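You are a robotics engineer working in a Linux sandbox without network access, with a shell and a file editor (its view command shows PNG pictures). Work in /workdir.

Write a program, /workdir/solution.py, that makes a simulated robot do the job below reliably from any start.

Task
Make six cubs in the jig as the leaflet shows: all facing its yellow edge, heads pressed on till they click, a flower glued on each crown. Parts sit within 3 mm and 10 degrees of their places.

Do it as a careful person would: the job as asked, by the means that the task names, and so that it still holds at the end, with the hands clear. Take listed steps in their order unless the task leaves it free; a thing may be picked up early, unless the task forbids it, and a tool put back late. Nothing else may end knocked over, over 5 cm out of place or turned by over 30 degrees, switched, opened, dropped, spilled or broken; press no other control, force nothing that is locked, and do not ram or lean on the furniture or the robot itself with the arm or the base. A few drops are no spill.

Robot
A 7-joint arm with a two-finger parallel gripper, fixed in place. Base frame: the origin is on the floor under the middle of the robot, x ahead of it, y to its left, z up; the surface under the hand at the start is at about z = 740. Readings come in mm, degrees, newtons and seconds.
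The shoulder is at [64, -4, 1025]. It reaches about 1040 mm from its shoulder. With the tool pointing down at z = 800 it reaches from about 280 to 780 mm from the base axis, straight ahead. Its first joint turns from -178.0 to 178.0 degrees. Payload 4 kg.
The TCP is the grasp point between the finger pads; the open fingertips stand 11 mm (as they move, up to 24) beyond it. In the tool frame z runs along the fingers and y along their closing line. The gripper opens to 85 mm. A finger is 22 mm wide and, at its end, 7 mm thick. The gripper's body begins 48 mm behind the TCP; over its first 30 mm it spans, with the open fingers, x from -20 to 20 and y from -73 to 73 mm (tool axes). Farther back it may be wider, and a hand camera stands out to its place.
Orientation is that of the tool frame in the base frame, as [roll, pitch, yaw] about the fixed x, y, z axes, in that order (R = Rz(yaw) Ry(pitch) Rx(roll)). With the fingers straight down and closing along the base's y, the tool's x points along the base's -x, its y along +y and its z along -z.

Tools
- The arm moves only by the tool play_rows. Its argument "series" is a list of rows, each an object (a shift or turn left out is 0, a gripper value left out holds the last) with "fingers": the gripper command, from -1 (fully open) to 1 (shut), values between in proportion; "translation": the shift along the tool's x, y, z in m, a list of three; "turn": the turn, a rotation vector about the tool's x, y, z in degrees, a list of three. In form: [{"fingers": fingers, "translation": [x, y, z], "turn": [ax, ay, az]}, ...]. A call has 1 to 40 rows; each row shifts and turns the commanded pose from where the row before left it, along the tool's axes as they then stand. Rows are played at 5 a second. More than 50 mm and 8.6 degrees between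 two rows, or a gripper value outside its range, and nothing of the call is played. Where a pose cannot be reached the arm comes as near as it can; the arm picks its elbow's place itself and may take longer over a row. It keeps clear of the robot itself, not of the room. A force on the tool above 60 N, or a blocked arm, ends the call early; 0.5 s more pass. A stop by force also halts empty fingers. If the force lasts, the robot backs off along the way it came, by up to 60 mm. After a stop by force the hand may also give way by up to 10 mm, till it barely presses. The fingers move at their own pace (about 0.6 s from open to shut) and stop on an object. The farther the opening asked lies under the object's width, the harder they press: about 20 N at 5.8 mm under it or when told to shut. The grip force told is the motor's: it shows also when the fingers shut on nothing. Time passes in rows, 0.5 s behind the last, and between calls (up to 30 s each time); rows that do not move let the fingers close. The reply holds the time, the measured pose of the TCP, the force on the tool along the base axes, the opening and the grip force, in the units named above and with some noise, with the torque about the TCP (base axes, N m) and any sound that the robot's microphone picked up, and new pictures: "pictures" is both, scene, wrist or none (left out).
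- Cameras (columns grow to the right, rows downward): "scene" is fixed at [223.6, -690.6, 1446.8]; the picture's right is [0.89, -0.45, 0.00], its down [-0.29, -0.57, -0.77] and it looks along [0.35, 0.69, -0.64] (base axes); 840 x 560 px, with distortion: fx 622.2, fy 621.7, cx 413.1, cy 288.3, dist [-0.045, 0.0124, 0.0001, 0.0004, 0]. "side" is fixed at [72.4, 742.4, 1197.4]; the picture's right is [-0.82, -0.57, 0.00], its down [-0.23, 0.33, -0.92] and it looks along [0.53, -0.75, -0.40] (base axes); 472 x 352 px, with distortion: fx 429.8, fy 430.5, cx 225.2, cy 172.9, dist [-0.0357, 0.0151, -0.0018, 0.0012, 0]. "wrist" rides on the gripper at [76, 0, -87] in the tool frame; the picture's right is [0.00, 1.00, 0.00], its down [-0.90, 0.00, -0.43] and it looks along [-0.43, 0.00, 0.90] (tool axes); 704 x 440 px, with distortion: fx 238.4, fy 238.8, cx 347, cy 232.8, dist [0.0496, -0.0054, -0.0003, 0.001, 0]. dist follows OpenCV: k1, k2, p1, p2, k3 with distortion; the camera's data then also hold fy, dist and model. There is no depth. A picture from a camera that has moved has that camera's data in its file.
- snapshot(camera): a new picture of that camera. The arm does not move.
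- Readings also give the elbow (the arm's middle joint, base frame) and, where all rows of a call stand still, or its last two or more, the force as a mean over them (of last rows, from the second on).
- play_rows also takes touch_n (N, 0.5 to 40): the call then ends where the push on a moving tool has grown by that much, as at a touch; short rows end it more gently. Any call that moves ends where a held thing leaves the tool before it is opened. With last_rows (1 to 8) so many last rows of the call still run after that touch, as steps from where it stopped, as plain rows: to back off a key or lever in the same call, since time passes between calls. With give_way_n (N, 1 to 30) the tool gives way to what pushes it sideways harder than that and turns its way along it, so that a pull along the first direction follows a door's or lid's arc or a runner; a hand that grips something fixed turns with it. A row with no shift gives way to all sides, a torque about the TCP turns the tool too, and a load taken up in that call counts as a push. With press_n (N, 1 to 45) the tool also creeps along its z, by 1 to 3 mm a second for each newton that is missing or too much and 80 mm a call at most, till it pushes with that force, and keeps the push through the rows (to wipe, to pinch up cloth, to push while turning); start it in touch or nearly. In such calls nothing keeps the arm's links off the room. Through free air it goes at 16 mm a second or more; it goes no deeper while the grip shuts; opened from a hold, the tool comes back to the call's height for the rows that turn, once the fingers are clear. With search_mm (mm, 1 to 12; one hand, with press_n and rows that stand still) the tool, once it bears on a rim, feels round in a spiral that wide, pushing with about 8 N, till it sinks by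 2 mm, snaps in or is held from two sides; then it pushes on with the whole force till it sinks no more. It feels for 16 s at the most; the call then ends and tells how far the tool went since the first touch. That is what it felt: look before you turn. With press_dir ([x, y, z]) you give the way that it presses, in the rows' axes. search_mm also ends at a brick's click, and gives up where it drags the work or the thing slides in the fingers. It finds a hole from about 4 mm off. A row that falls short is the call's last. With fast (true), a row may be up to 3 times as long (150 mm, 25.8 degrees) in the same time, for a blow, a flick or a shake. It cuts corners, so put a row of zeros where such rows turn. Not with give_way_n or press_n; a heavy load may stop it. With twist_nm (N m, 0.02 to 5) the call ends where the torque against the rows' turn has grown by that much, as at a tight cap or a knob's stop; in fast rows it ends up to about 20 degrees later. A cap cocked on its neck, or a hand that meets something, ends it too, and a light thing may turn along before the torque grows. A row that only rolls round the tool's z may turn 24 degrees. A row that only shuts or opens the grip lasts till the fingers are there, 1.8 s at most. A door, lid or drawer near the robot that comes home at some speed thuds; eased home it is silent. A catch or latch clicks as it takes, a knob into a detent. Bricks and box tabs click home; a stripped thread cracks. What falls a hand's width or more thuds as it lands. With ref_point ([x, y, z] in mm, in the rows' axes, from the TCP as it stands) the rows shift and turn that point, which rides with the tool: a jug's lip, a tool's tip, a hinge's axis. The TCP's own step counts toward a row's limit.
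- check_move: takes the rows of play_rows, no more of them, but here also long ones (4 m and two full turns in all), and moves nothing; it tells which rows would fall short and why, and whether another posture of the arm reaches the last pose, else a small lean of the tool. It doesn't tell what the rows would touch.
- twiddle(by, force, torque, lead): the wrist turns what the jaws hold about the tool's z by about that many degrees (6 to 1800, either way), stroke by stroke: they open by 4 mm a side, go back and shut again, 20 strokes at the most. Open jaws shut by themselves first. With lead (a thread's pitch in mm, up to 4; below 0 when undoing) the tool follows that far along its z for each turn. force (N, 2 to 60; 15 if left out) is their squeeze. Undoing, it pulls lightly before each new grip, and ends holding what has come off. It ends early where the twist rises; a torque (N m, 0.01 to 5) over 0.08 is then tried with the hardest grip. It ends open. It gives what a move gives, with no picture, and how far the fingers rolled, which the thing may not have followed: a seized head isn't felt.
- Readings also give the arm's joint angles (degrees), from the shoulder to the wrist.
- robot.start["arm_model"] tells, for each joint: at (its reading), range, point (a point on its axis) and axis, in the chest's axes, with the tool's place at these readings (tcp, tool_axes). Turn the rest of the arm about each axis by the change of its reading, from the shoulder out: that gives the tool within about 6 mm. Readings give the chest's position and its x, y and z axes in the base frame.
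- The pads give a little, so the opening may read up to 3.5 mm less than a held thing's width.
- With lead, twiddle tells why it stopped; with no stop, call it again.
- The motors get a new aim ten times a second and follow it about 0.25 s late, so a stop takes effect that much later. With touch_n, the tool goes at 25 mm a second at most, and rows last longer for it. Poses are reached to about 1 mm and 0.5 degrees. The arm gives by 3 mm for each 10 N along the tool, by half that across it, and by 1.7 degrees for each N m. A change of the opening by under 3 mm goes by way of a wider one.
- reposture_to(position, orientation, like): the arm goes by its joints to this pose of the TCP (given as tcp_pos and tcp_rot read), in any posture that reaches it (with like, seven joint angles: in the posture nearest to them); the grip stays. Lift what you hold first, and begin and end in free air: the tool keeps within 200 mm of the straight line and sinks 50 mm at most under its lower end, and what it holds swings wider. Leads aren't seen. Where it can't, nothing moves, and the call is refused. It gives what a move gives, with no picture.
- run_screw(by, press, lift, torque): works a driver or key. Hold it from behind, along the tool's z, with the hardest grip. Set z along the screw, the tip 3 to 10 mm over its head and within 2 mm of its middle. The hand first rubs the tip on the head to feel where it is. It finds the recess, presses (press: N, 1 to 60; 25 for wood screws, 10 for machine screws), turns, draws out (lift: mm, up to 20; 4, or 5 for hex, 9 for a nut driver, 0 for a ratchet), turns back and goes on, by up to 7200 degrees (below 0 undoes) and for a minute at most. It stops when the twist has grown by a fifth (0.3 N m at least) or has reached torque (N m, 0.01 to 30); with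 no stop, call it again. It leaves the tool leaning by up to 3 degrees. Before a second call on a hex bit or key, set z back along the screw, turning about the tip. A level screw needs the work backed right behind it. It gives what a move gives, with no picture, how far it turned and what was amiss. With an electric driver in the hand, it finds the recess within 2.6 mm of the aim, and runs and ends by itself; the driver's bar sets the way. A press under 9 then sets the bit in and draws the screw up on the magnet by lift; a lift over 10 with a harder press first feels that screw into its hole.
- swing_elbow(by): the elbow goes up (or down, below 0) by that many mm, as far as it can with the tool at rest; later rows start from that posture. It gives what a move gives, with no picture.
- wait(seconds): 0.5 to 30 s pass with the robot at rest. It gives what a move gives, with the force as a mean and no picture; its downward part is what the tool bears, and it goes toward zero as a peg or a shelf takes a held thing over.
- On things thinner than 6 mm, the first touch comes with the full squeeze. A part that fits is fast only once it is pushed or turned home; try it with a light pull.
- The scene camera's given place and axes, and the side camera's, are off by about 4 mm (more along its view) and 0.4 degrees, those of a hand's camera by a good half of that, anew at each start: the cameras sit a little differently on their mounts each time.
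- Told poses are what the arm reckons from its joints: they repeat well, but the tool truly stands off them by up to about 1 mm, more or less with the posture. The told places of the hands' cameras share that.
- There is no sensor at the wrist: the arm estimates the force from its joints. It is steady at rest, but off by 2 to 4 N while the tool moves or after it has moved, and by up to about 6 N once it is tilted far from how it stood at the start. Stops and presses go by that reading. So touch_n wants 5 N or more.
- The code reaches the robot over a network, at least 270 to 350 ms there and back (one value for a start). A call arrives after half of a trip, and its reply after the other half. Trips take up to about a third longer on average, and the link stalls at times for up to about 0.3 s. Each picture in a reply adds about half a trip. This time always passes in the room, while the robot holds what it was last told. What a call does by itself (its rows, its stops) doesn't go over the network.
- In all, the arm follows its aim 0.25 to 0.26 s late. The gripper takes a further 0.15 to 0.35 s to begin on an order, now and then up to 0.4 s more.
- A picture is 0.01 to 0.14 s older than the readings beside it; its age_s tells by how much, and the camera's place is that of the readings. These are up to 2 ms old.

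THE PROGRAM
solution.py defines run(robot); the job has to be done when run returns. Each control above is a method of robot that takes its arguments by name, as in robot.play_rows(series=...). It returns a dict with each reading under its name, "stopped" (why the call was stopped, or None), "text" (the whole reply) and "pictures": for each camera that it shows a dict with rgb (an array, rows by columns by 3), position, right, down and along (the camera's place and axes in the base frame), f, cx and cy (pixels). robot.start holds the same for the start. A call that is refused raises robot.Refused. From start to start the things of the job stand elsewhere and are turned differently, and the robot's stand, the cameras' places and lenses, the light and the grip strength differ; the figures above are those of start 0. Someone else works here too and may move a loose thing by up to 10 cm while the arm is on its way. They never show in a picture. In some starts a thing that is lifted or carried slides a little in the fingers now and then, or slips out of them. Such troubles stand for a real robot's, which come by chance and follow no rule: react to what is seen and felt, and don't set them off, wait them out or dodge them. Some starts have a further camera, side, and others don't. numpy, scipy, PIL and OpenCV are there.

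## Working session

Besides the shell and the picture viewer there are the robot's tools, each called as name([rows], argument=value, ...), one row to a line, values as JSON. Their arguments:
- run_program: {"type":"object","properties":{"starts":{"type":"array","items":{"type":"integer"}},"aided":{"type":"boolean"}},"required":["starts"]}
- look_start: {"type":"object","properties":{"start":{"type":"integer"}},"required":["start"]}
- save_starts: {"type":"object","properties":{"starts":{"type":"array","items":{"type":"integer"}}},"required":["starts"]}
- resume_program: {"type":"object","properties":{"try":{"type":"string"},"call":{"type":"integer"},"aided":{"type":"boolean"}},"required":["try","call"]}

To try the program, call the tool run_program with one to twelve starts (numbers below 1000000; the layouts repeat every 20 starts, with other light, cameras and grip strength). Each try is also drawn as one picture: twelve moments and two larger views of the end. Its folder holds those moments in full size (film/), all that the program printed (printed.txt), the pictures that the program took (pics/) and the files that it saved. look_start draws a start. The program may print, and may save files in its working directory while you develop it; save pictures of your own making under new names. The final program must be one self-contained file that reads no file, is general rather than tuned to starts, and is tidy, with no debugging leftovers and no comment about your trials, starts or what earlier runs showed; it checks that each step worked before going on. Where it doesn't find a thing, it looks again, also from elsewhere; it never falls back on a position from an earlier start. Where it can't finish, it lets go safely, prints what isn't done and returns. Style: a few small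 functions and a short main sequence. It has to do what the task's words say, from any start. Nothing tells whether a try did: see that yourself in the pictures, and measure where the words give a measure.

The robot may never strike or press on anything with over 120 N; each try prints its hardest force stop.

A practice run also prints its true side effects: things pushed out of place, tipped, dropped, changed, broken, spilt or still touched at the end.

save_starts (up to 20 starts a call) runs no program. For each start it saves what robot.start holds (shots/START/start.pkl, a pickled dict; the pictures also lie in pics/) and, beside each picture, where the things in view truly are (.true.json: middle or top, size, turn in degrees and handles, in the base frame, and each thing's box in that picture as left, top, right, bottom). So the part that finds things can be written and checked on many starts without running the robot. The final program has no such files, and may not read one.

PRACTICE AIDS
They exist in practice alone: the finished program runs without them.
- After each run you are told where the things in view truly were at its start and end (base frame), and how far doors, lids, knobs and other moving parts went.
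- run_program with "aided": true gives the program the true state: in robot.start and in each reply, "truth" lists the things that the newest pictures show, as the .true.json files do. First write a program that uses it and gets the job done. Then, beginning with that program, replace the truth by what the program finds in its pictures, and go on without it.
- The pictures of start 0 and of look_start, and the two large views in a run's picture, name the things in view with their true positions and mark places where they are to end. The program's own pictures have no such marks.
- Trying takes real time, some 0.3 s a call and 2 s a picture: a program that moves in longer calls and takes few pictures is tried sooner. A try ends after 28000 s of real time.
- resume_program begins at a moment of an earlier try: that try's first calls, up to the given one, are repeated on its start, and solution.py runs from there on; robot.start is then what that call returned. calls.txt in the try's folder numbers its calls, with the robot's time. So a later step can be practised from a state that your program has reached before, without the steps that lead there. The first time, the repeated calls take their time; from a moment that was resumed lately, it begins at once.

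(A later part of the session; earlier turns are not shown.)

View /workdir/start0/pics/000_scene.png

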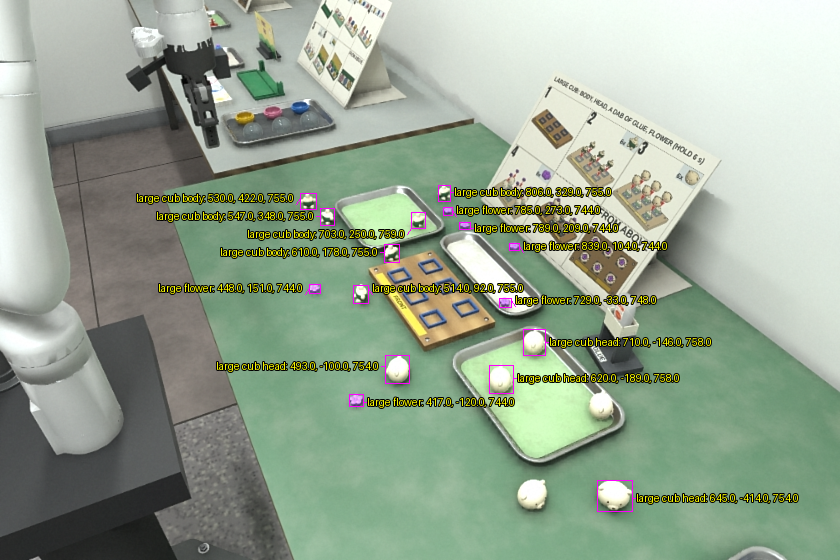

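```bash
cd /workdir/runs/014_start0; ls; cut -c1-230 dbg.txt | sed -n 1,130p
```

```text
calls.txt
dbg.txt
film
film.png
fit_0.jpg
fit_1.jpg
pics
pics.pkl
printed.txt
solution.py
1 t6 reposture<get_bearings n0 [ 430.1 -299.9 1000.6] [-180.    0.    0.] F [-1. -1.  2.] w 85.2 0.1 q [-46, 25, -11, 82, 5, 72, 35]  
2 t8 look<survey<get_bearings n7 [ 429.  -419.9  999.6] [180.   0.  -0.] F [-2. -1.  0.] w 85.2 0.1 q [-53, 36, -9, 63, 5, 80, 44]  {'mean force': [-1.87, -1.13, 0.35]}
3 t11 look<survey<get_bearings n11 [ 430.9 -140.  1000.4] [-180.   -0.   -0.] F [ 1. -4.  0.] w 85.2 0.1 q [-31, 15, -13, 97, 3, 67, 16]  {'mean force': [0.9, -4.18, 0.37]}
4 t14 look<survey<get_bearings n11 [429.6 139.9 999. ] [-180.    0.    0.] F [ 1. -4.  2.] w 85.2 0.1 q [0, 16, -26, 97, 7, 67, -28]  {'mean force': [0.34, -3.42, 1.57]}
5 t18 look<survey<get_bearings n11 [431.2 420.  999.1] [180.  -0.   0.] F [-3. -2.  0.] w 85.2 0.0 q [35, 39, -26, 62, 16, 81, -59]  {'mean force': [-2.5, -1.51, 0.31]}
6 t21 look<survey<get_bearings n9 [ 620.3  419.3 1000.1] [-180.  -20.   -0.] F [-1. -3.  0.] w 85.2 0.0 q [35, 47, -19, 47, 29, 74, -52]  {'mean force': [-0.5, -3.12, 0.64]}
7 t24 look<survey<get_bearings n11 [ 619.7  139.9 1000.7] [180. -20.   0.] F [-1. -2.  2.] w 85.2 0.1 q [1, 27, -23, 84, 23, 52, -32]  {'mean force': [-1.62, -1.79, 1.96]}
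8 t27 look<survey<get_bearings n11 [ 620.4 -140.3 1000.6] [180. -20.   0.] F [-1. -2.  0.] w 85.2 0.1 q [-35, 28, -28, 84, 11, 50, 6]  {'mean force': [-1.26, -2.18, 0.62]}
9 t30 look<survey<get_bearings n11 [ 620.2 -420.   998.9] [180. -20.   0.] F [-2. -3. -1.] w 85.2 0.1 q [-53, 49, -28, 47, 10, 70, 34]  {'mean force': [-1.98, -3.2, -0.64]}
    colour_cast [np.float32(0.027430281), np.float32(-0.021415427)]
    find_jig [(array([626. ,  44. , 759.5]), np.float64(180.0), 180)]
10 t36 get_bearings n16 [480.7  45.8 786.6] [-180.   -0.    0.] F [-2. -2.  1.] w 0.0 16.1 q [-9, 39, -21, 109, 23, 35, -27]  
11 t38 feel<get_bearings n4 [479.2  43.4 764.1] [-180.   -0.    0.] F [-1. -2.  3.] w 0.0 15.9 q [-8, 41, -19, 110, 25, 31, -28] stopped in row 4: the force on the tool changed by as much as was asked; the commanded pose now lies 
12 t43 look<get_bearings n21 [627.1  64.7 834.2] [180.  -0. -90.] F [ 0. -3.  0.] w 85.2 0.0 q [4, 46, -4, 75, 3, 57, -98]  {'mean force': [0.43, -2.64, -0.2]}
13 t48 look<get_bearings n19 [604.8  44.6 849.7] [180.   0.  -0.] F [-2. -3. -0.] w 85.2 0.0 q [-9, 45, -24, 80, 20, 58, -20]  {'mean force': [-1.99, -2.82, -0.72]}
14 t53 look<get_bearings n19 [626.4  24.1 834.7] [-180.   -0.   90.] F [-2. -1.  1.] w 85.2 0.1 q [-19, 54, -43, 75, 38, 64, 61]  {'mean force': [-1.66, -0.94, 0.57]}
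    calibrate [array([-1.2, -1.3,  0.1, -0.3,  0.4,  0.1]), (array([625.4,  40.4, 759.6]), np.float64(-179.9), 180)]
15 t59 look<find_stand<get_bearings n20 [ 672.1 -196.5  971.7] [180. -10. -16.] F [-3. -3.  1.] w 85.2 0.0 q [-28, 44, -23, 58, 18, 70, -8]  {'mean force': [-2.86, -2.65, 0.5]}
    fit find_stand glue [ 814.9 -210.8  740.3] yaw -13.0 lean 0.0 share 0.43 
16 t65 look<examine<find n18 [484.  386.7 911. ] [-180.  -10.   39.] F [-2. -3.  2.] w 85.2 0.0 q [22, 40, -36, 82, 30, 55, -26]  {'mean force': [-1.31, -2.43, 1.39]}
    fit examine body [531.1 423.5 757.1] yaw -106.0 lean 0.0 share 0.71 | true [530.0, 422.0, 755.0] yaw -106 tilt 0 err [0.8 0.4 2.1] -0
    choose_grip [(array([531.1, 423.5, 787.8]), np.float64(38.0), 0), np.True_]
17 t68 look<take<add_body n7 [530.9 422.9 843.3] [180.   0.  38.] F [-1. -1.  0.] w 24.0 0.1 q [28, 58, -33, 56, 30, 72, -20]  {'mean force': [-0.67, -0.83, -0.62]}
    fit take body [531.1 423.4 756. ] yaw -105.8 lean 0.0 share 0.57 | true [530.0, 422.0, 755.0] yaw -106 tilt 0 err [0.8 0.3 1. ] 0
18 t69 take<add_body n1 [531.4 423.  818.1] [-180.   -0.   38.] F [-0. -2.  1.] w 24.0 0.0 q [28, 60, -33, 58, 30, 68, -20]  
19 t71 feel<take<add_body n4 [530.4 422.9 786.2] [-180.   -0.   38.] F [-2. -2.  2.] w 24.0 0.1 q [28, 62, -32, 60, 31, 65, -21]  
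20 t73 grip<take<add_body n1 [531.  423.8 786.7] [-180.   -0.   38.] F [-2. -2.  1.] w 8.8 19.7 q [28, 62, -32, 59, 31, 65, -20]  {'mean force': [-1.93, -2.35, 1.36]}
21 t74 take<add_body n3 [530.8 423.2 812.5] [-180.   -0.   38.] F [-1. -2. -0.] w 8.8 19.6 q [28, 60, -32, 58, 30, 68, -20]  
22 t79 look<carry<add_body n19 [596.2 -23.6 826.1] [180.  -0. -36.] F [-2. -2.  1.] w 8.8 20.5 q [-12, 45, -17, 84, 15, 52, -45]  {'mean force': [-1.53, -2.16, 0.36]}
    fit carry body [596.2 -22.7 795.4] yaw -179.6 lean 0.3 share 0.28 | true [594.0, -23.0, 795.0] yaw -180 tilt 0 err [1.1 0.3 0.4] 0
23 t80 add_body n1 [595.  -24.3 812.5] [180.  -0. -36.] F [-3. -3.  1.] w 8.8 20.0 q [-12, 46, -17, 85, 16, 51, -45]  
24 t82 feel<add_body n2 [596.  -25.3 800.6] [-180.    0.  -36.] F [-1. -1.  2.] w 8.8 19.5 q [-12, 47, -16, 85, 15, 49, -45] stopped in row 2: the force on the tool changed by as much as was asked; the commanded pose now lies on t
25 t83 grip<let_go<add_body n1 [596.  -25.2 800.6] [-180.    0.  -36.] F [-0. -1.  2.] w 20.0 0.0 q [-12, 47, -16, 85, 15, 49, -45]  {'mean force': [-0.31, -1.22, 1.94]}
26 t85 look<let_go<add_body n5 [596.1 -25.1 840.3] [-180.    0.  -36.] F [-2. -2. -0.] w 20.0 0.2 q [-12, 43, -17, 83, 14, 55, -44]  {'mean force': [-1.86, -2.46, -0.07]}
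    fit check body [595.2 -23.7 769.1] yaw 179.7 lean 0.0 share 0.47 | true [594.0, -25.0, 769.0] yaw -180 tilt 0 err [0.1 1.3 0.1] -0
27 t89 look<examine<find n14 [496.6 318.2 910.6] [-180.  -10.   32.] F [-1. -4.  2.] w 85.2 0.0 q [14, 36, -35, 89, 28, 51, -26]  {'mean force': [-1.04, -3.99, 2.14]}
    fit examine body [548.  348.8 757.1] yaw -156.6 lean 0.0 share 0.66 | true [547.0, 348.0, 755.0] yaw -157 tilt 0 err [0.  0.3 2.1] 0
    choose_grip [(array([548. , 348.8, 787.8]), np.float64(35.4), 0), np.True_]
28 t92 look<take<add_body n7 [548.2 348.2 843. ] [180.   0.  36.] F [-1. -2.  0.] w 24.0 0.1 q [20, 54, -33, 66, 29, 66, -18]  {'mean force': [-0.96, -1.61, -0.23]}
    fit take body [547.9 348.8 755.1] yaw -156.4 lean 0.0 share 0.53 | true [547.0, 348.0, 755.0] yaw -157 tilt 0 err [-0.1  0.4  0.1] 1
29 t94 take<add_body n1 [548.  348.7 818.4] [180.   0.  36.] F [ 0. -2. -0.] w 24.0 0.0 q [20, 55, -32, 68, 29, 63, -18]  
30 t96 feel<take<add_body n4 [548.  348.9 785. ] [-180.    0.   36.] F [-1. -2. -0.] w 24.0 0.1 q [20, 58, -31, 69, 30, 60, -19]  
31 t98 grip<take<add_body n1 [548.7 349.3 787.5] [-180.    0.   36.] F [-0. -1.  2.] w 8.8 19.7 q [20, 58, -31, 69, 30, 60, -19]  {'mean force': [-0.66, -1.31, 1.02]}
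32 t99 take<add_body n3 [547.5 349.1 810.5] [-180.    0.   36.] F [-1. -2. -0.] w 8.8 19.5 q [20, 56, -32, 68, 29, 63, -18]  
33 t103 look<carry<add_body n15 [598.   40.6 825.5] [-180.   -0.   12.] F [-1. -2.  2.] w 8.8 19.5 q [-12, 47, -29, 83, 25, 55, -11]  {'mean force': [-0.61, -1.77, 1.25]}
    fit carry body [598.   40.6 793.1] yaw -178.8 lean 0.2 share 0.25 | true [596.0, 40.0, 793.0] yaw -178 tilt 1 err [0.9 0.5 0.1] -1
34 t104 add_body n1 [595.2  39.9 815.3] [-180.   -0.   11.] F [-2. -2.  2.] w 8.8 19.4 q [-12, 48, -28, 84, 25, 53, -12]  
35 t106 feel<add_body n2 [595.6  40.6 801.6] [-180.    0.   11.] F [-1. -1.  2.] w 8.8 19.9 q [-11, 49, -27, 84, 26, 52, -12] stopped in row 2: the force on the tool changed by as much as was asked; the commanded pose now lies on 
36 t108 grip<let_go<add_body n1 [595.7  40.6 801.6] [-180.    0.   11.] F [-1. -1.  2.] w 20.0 0.0 q [-11, 49, -27, 84, 26, 52, -12]  {'mean force': [-0.64, -0.88, 1.97]}
37 t109 look<let_go<add_body n4 [595.4  40.8 841.7] [-180.    0.   11.] F [-2. -1.  0.] w 20.0 0.0 q [-12, 46, -29, 82, 24, 57, -11]  {'mean force': [-2.17, -0.88, 0.5]}
    fit check body [594.7  40.8 769.1] yaw -179.2 lean 0.0 share 0.48 | true [594.0, 40.0, 769.0] yaw -180 tilt 0 err [-0.4  0.8  0.1] 1
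38 t112 look<examine<find n10 [648.  231.9 910.6] [-180.  -10.   20.] F [-2. -3.  0.] w 85.2 0.0 q [7, 46, -30, 67, 26, 61, -17]  {'mean force': [-1.72, -2.64, -0.04]}
    fit examine body [703.7 249.3 757.1] yaw 90.4 lean 0.0 share 0.72 | true [703.0, 250.0, 759.0] yaw 91 tilt 0 err [ 0.7  0.4 -1.9] -1
    choose_grip [(array([704.4, 249.6, 789.1]), np.float64(18.4), 8), np.False_]
39 t115 look<take<fetch n7 [696.9 246.6 843.2] [-180.   -8.   18.] F [-2.  0.  1.] w 24.0 0.0 q [10, 58, -28, 54, 28, 64, -17]  {'mean force': [-1.52, -0.28, 0.64]}
    fit take body [703.6 249.3 758.2] yaw 90.7 lean 0.0 share 0.55 | true [703.0, 250.0, 759.0] yaw 91 tilt 0 err [ 0.6  0.4 -0.8] -0
40 t117 take<fetch<add_body n1 [700.1 248.5 822.8] [-180.   -8.   18.] F [-2. -1.  1.] w 24.0 0.1 q [10, 60, -28, 54, 28, 62, -17]  
41 t119 feel<take<fetch n4 [704.9 249.8 789.8] [-180.   -8.   18.] F [-1. -2.  1.] w 24.0 0.1 q [10, 63, -27, 54, 28, 59, -17]  
42 t120 grip<take<fetch n1 [705.3 250.1 792.5] [180.  -8.  18.] F [-0. -1.  4.] w 8.8 19.6 q [11, 62, -26, 55, 29, 58, -17]  {'mean force': [-0.67, -1.31, 2.95]}
43 t122 take<fetch<add_body n3 [704.6 249.4 814.5] [180.  -8.  18.] F [-0. -2. -1.] w 8.8 19.4 q [11, 61, -27, 54, 28, 61, -17]  
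44 t125 set_down<fetch<add_body n13 [482.7  39.1 810.5] [180.  -8.   5.] F [-0. -2.  1.] w 8.8 20.5 q [-10, 33, -22, 117, 29, 25, -27]  
45 t127 feel<set_down<fetch n3 [482.3  40.4 788.2] [180.  -9.   5.] F [-1. -2.  2.] w 8.8 19.7 q [-7, 35, -18, 118, 31, 21, -30] stopped in row 3: the force on the tool changed by as much as was asked; the commanded pose now lies 
46 t129 grip<let_go<set_down n1 [482.3  40.4 788.2] [180.  -9.   5.] F [-1. -2.  2.] w 20.0 0.0 q [-7, 35, -18, 118, 31, 21, -30]  {'mean force': [-1.31, -2.22, 1.92]}
47 t130 look<let_go<set_down n4 [476.3  39.8 827.6] [180.  -9.   5.] F [-1. -4. -1.] w 20.0 0.1 q [-11, 30, -23, 117, 27, 27, -27]  {'mean force': [-1.55, -3.63, -0.27]}
48 t133 look<examine<find n8 [420.8  35.9 911.4] [-180.  -10.    5.] F [-0. -2.  1.] w 84.8 0.0 q [-21, 14, -32, 121, 14, 36, -15]  {'mean force': [-0.51, -1.48, 0.72]}
    fit examine body [481.2  40.  757.1] yaw 85.5 lean 0.0 share 0.68 | true [481.0, 41.0, 755.0] yaw 85 tilt 0 err [0.3 0.1 2.1] 0
    choose_grip [(array([481.2,  40. , 787.8]), np.float64(7.5), 0), np.True_]
49 t136 look<take<add_body n7 [481.2  39.4 843.2] [-180.   -0.    7.] F [ 0. -2.  1.] w 23.5 0.1 q [-14, 33, -28, 107, 22, 44, -18]  {'mean force': [0.31, -2.62, -0.37]}
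    fit take body [481.1  40.1 755.3] yaw 85.5 lean 0.0 share 0.52 | true [481.0, 41.0, 755.0] yaw 85 tilt 0 err [0.2 0.2 0.3] 0
50 t137 take<add_body n1 [481.1  40.  817.9] [180.   0.   7.] F [-2. -2.  1.] w 23.5 0.0 q [-12, 36, -26, 108, 24, 40, -20]  
51 t139 feel<take<add_body n4 [481.3  39.8 785.5] [180.   0.   7.] F [-1. -2.  2.] w 23.5 0.1 q [-10, 39, -23, 109, 26, 35, -22]  
52 t141 grip<take<add_body n1 [481.6  40.3 787.2] [-180.    0.    7.] F [-1. -2.  3.] w 8.8 19.9 q [-11, 40, -23, 109, 26, 36, -21]  {'mean force': [-1.13, -1.58, 1.9]}
53 t142 take<add_body n3 [481.2  40.3 810.6] [-180.    0.    7.] F [-1. -1.  1.] w 8.8 19.8 q [-12, 37, -25, 108, 24, 40, -20]  
54 t147 look<carry<add_body n20 [594.1 105.2 826.5] [180.   0. 102.] F [-1. -3.  2.] w 8.8 19.8 q [-13, 54, -47, 81, 42, 62, 59]  {'mean force': [-0.61, -2.89, 1.64]}
    fit carry body [595.2 104.2 794.7] yaw -179.7 lean 0.2 share 0.48 | true [593.0, 104.0, 795.0] yaw -179 tilt 0 err [ 1.1  0.2 -0.3] -1
55 t148 add_body n1 [594.6 105.2 813.6] [180.   0. 102.] F [-1. -2.  1.] w 8.8 19.9 q [-13, 55, -46, 82, 43, 61, 59]  
56 t150 feel<add_body n2 [593.7 105.5 801.3] [-180.    1.  102.] F [ 0. -1.  1.] w 8.8 19.6 q [-12, 56, -45, 82, 44, 60, 58] stopped in row 2: the force on the tool changed by as much as was asked; the commanded pose now lies on t
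57 t151 grip<let_go<add_body n1 [593.8 105.5 801.3] [-180.    1.  102.] F [-0. -1. -0.] w 20.0 0.0 q [-12, 56, -45, 82, 44, 60, 58]  {'mean force': [-0.17, -1.03, 0.28]}
58 t153 look<let_go<add_body n5 [593.7 105.5 841.1] [180.   1. 102.] F [-2. -2.  1.] w 20.0 0.0 q [-13, 52, -47, 81, 41, 64, 60]  {'mean force': [-1.64, -1.64, 1.35]}
    fit check body [594.8 104.3 769.1] yaw -179.7 lean 0.1 share 0.53 | true [593.0, 104.0, 769.0] yaw -179 tilt 0 err [0.7 0.3 0.1] -1
59 t157 look<examine<find n16 [760.7 313.7 906.2] [180. -15.  22.] F [-1. -2.  1.] w 85.2 0.1 q [18, 65, -29, 28, 28, 75, -9]  {'mean force': [-0.29, -1.21, 0.53]}
    fit examine body [806.8 330.6 757.1] yaw -77.4 lean 0.0 share 0.65 | true [806.0, 329.0, 755.0] yaw -78 tilt 0 err [1.  0.5 2.1] 1
    choose_grip [(array([799.6, 327.3, 790.1]), np.float64(24.6), 30), np.False_]
60 t161 look<take<fetch n4 [774.8 315.  837.2] [180. -30.  25.] F [-3. -2.  2.] w 24.5 0.0 q [8, 62, -37, 61, 50, 39, -28]  {'mean force': [-2.68, -1.96, 1.44]}
    fit take body [806.7 330.7 756.6] yaw -77.9 lean 0.0 share 0.59 | true [806.0, 329.0, 755.0] yaw -78 tilt 0 err [0.9 0.6 1.6] 0
61 t162 take<fetch<add_body n1 [785.2 321.2 817.9] [180. -30.  24.] F [-2. -3.  2.] w 24.5 0.0 q [9, 64, -35, 58, 50, 38, -28]  
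62 t164 feel<take<fetch n4 [799.1 327.9 789. ] [180. -30.  24.] F [-3. -3.  2.] w 24.5 0.1 q [10, 68, -35, 53, 50, 38, -26]  
63 t165 grip<take<fetch n1 [799.5 327.2 789.6] [-180.  -30.   24.] F [-2. -3.  2.] w 8.8 19.8 q [10, 69, -36, 53, 50, 38, -25]  {'mean force': [-2.31, -2.83, 2.08]}
64 t167 take<fetch<add_body n3 [798.6 327.9 814.2] [-180.  -30.   24.] F [-1. -4.  0.] w 8.8 19.9 q [10, 67, -37, 53, 48, 41, -24]  
65 t173 set_down<fetch<add_body n16 [472.8  39.  806.5] [-180.  -30.    5.] F [-1. -2.  1.] w 8.8 19.5 q [33, 35, 39, 142, 43, -31, -47]  
66 t175 feel<set_down<fetch n3 [471.4  38.9 789.5] [-180.  -30.    5.] F [-2. -2.  4.] w 8.8 20.1 q [33, 39, 39, 142, 40, -35, -45] stopped in row 3: the force on the tool changed by as much as was asked; the commanded pose now li
67 t176 grip<let_go<set_down n1 [471.6  39.  789.5] [-180.  -30.    5.] F [-2. -2.  3.] w 20.0 0.0 q [33, 39, 39, 142, 41, -35, -44]  {'mean force': [-1.67, -2.47, 3.3]}
68 t178 look<let_go<set_down n4 [451.5  37.8 823.9] [-180.  -30.    5.] F [-2. -2.  1.] w 20.0 0.0 q [34, 30, 39, 145, 44, -28, -44]  {'mean force': [-2.64, -2.51, 1.49]}
69 t182 look<examine<find n9 [421.1  35.2 911.9] [180. -10.   5.] F [-0. -2.  2.] w 84.8 0.1 q [-39, 20, -56, 121, 29, 40, -31]  {'mean force': [-0.24, -1.57, 1.38]}
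    fit examine body [479.6  40.1 757.1] yaw -96.7 lean 0.0 share 0.71 | true [479.0, 39.0, 755.0] yaw -97 tilt 0 err [0.5 0.  2.1] 0
    choose_grip [(array([479.6,  40.1, 787.8]), np.float64(5.3), 0), np.True_]
70 t186 look<take<add_body n7 [478.6  40.2 842.3] [180.   0.   5.] F [-0. -2. -0.] w 23.5 0.1 q [-24, 39, -46, 107, 36, 49, -34]  {'mean force': [0.58, -1.68, -1.22]}
    fit take body [479.6  40.  755.6] yaw -96.9 lean 0.0 share 0.52 | true [479.0, 39.0, 755.0] yaw -97 tilt 0 err [ 0.4 -0.1  0.6] 0
71 t187 take<add_body n1 [479.8  40.4 817.9] [-180.   -0.    5.] F [-1. -0.  0.] w 23.5 0.1 q [-24, 42, -45, 108, 40, 46, -37]  
72 t189 feel<take<add_body n4 [479.7  39.7 786.5] [180.   0.   5.] F [-3. -2.  1.] w 23.5 0.1 q [-21, 45, -41, 109, 43, 43, -40]  
73 t191 grip<take<add_body n1 [479.5  39.8 786.7] [180.   0.   5.] F [-2. -2.  1.] w 8.8 20.2 q [-21, 45, -41, 109, 43, 43, -40]  {'mean force': [-2.54, -1.99, 0.97]}
74 t192 take<add_body n3 [480.4  39.6 811.6] [180.   0.   5.] F [-1. -3.  2.] w 8.8 19.3 q [-23, 42, -43, 108, 40, 46, -37]  
75 t197 look<carry<add_body n19 [657.5 -23.3 825.6] [-180.    0.  -78.] F [-0. -1.  0.] w 8.8 19.9 q [-14, 53, -24, 68, 21, 62, -89]  {'mean force': [-0.2, -1.4, -0.26]}
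    fit carry body [658.1 -22.3 794.5] yaw -177.9 lean 0.2 share 0.52 | true [656.0, -23.0, 794.0] yaw -178 tilt 0 err [1.  0.7 0.5] 0
76 t198 add_body n1 [656.7 -24.3 813.5] [180.   0. -80.] F [-0. -2. -1.] w 8.8 19.7 q [-13, 54, -23, 69, 21, 60, -91]  
77 t200 feel<add_body n2 [657.1 -24.7 800.7] [180.   0. -80.] F [-1. -1.  2.] w 8.8 20.0 q [-13, 55, -23, 69, 21, 60, -91] stopped in row 2: the force on the tool changed by as much as was asked; the commanded pose now lies on the
78 t201 grip<let_go<add_body n1 [657.1 -24.7 800.7] [180.   0. -80.] F [-1. -1.  2.] w 20.0 0.0 q [-13, 55, -23, 69, 21, 60, -91]  {'mean force': [-0.89, -1.07, 2.11]}
79 t203 look<let_go<add_body n4 [657.  -24.4 840.5] [180.   0. -80.] F [ 0. -1.  0.] w 20.0 0.0 q [-13, 52, -23, 67, 20, 64, -90]  {'mean force': [-0.2, -1.7, 0.51]}
    fit check body [657.4 -23.1 769.1] yaw 179.8 lean 0.0 share 0.47 | true [656.0, -24.0, 769.0] yaw -180 tilt 0 err [0.3 0.9 0.1] -0
80 t207 look<examine<find n17 [457.6  82.8 910.5] [-180.  -10.   10.] F [-2. -2.  1.] w 85.2 0.1 q [-27, 25, -52, 114, 32, 43, -33]  {'mean force': [-1.32, -2.04, 0.54]}
    fit examine body [515.2  92.7 757.1] yaw 176.1 lean 0.0 share 0.64 | true [514.0, 92.0, 755.0] yaw 176 tilt 0 err [0.1 0.8 2.1] 0
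    choose_grip [(array([515.2,  92.7, 787.8]), np.float64(8.1), 0), np.True_]
81 t210 look<take<add_body n7 [515.9  92.4 843.5] [180.  -0.   8.] F [-1. -3.  0.] w 24.0 0.1 q [-16, 43, -44, 98, 36, 54, -34]  {'mean force': [-0.72, -3.15, -0.79]}
    fit take body [515.1  92.6 755.8] yaw 176.0 lean 0.0 share 0.54 | true [514.0, 92.0, 755.0] yaw 176 tilt 0 err [0.  0.7 0.8] -0
82 t212 take<add_body n1 [515.2  93.4 818.4] [180.   0.   8.] F [-0. -2.  0.] w 24.0 0.1 q [-14, 45, -42, 99, 38, 50, -36]  
83 t214 feel<take<add_body n4 [514.7  92.  786.4] [-180.    0.    8.] F [-0. -2.  3.] w 24.0 0.1 q [-13, 47, -39, 101, 41, 46, -38]  
84 t215 grip<take<add_body n1 [515.4  91.4 786.9] [-180.   -0.    8.] F [-1. -2.  2.] w 8.8 19.3 q [-13, 47, -39, 101, 41, 46, -38]  {'mean force': [-0.73, -1.81, 2.39]}
85 t217 take<add_body n3 [514.9  91.8 811.1] [-180.   -0.    8.] F [-2. -1.  1.] w 8.8 20.1 q [-15, 46, -42, 100, 39, 49, -37]  
86 t220 look<carry<add_body n12 [657.8  40.7 825.3] [180.   0.  12.] F [-1. -2. -0.] w 8.8 20.2 q [-15, 58, -43, 67, 39, 68, -15]  {'mean force': [-0.62, -1.62, -0.69]}
    fit carry body [657.6  40.5 794.2] yaw -179.6 lean 0.1 share 0.38 | true [656.0, 40.0, 794.0] yaw -180 tilt 0 err [0.5 0.5 0.2] 0
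87 t221 add_body n1 [657.7  40.7 813.3] [-180.    0.   12.] F [-1. -1.  1.] w 8.8 19.6 q [-15, 59, -42, 68, 39, 66, -16]  
88 t223 feel<add_body n2 [657.6  40.4 800.8] [180.   0.  12.] F [ 1. -2.  2.] w 8.8 20.0 q [-15, 60, -42, 69, 39, 65, -16] stopped in row 2: the force on the tool changed by as much as was asked; the commanded pose now lies on the
89 t224 grip<let_go<add_body n1 [657.6  40.4 800.8] [180.   0.  12.] F [ 0. -3.  2.] w 20.0 0.1 q [-15, 60, -42, 69, 39, 65, -16]  {'mean force': [0.39, -2.49, 2.01]}
90 t226 look<let_go<add_body n5 [657.6  40.6 840.6] [180.   0.  12.] F [-0. -2.  0.] w 20.0 0.0 q [-15, 57, -42, 67, 37, 69, -15]  {'mean force': [-0.42, -1.65, 0.17]}
    fit check body [657.1  40.3 769.1] yaw 179.9 lean 0.0 share 0.51 | true [656.0, 40.0, 769.0] yaw -180 tilt 0 err [0.  0.3 0.1] -0
91 t230 look<examine<find n12 [ 899.6 -125.6  896.5] [180. -30.  -8.] F [-3. -3.  1.] w 85.2 0.1 q [-16, 69, -38, 30, 40, 57, -11]  {'mean force': [-2.3, -3.28, 0.68]}
    fit examine body [999.8 -36.8 757.1] yaw 103.6 lean 0.0 share 0.21 
92 t234 look<examine<find n14 [554.3 160.7 910.5] [-180.  -10.   16.] F [-1. -2.  1.] w 85.2 0.1 q [-11, 37, -47, 94, 37, 52, -32]  {'mean force': [-1.01, -2.44, 1.55]}
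    fit examine body [610.7 179.3 757.1] yaw -71.6 lean 0.0 share 0.69 | true [610.0, 178.0, 755.0] yaw -71 tilt 0 err [1.1 0.2 2.1] -1
    choose_grip [(array([610.7, 179.3, 787.8]), np.float64(18.4), 0), np.True_]
```

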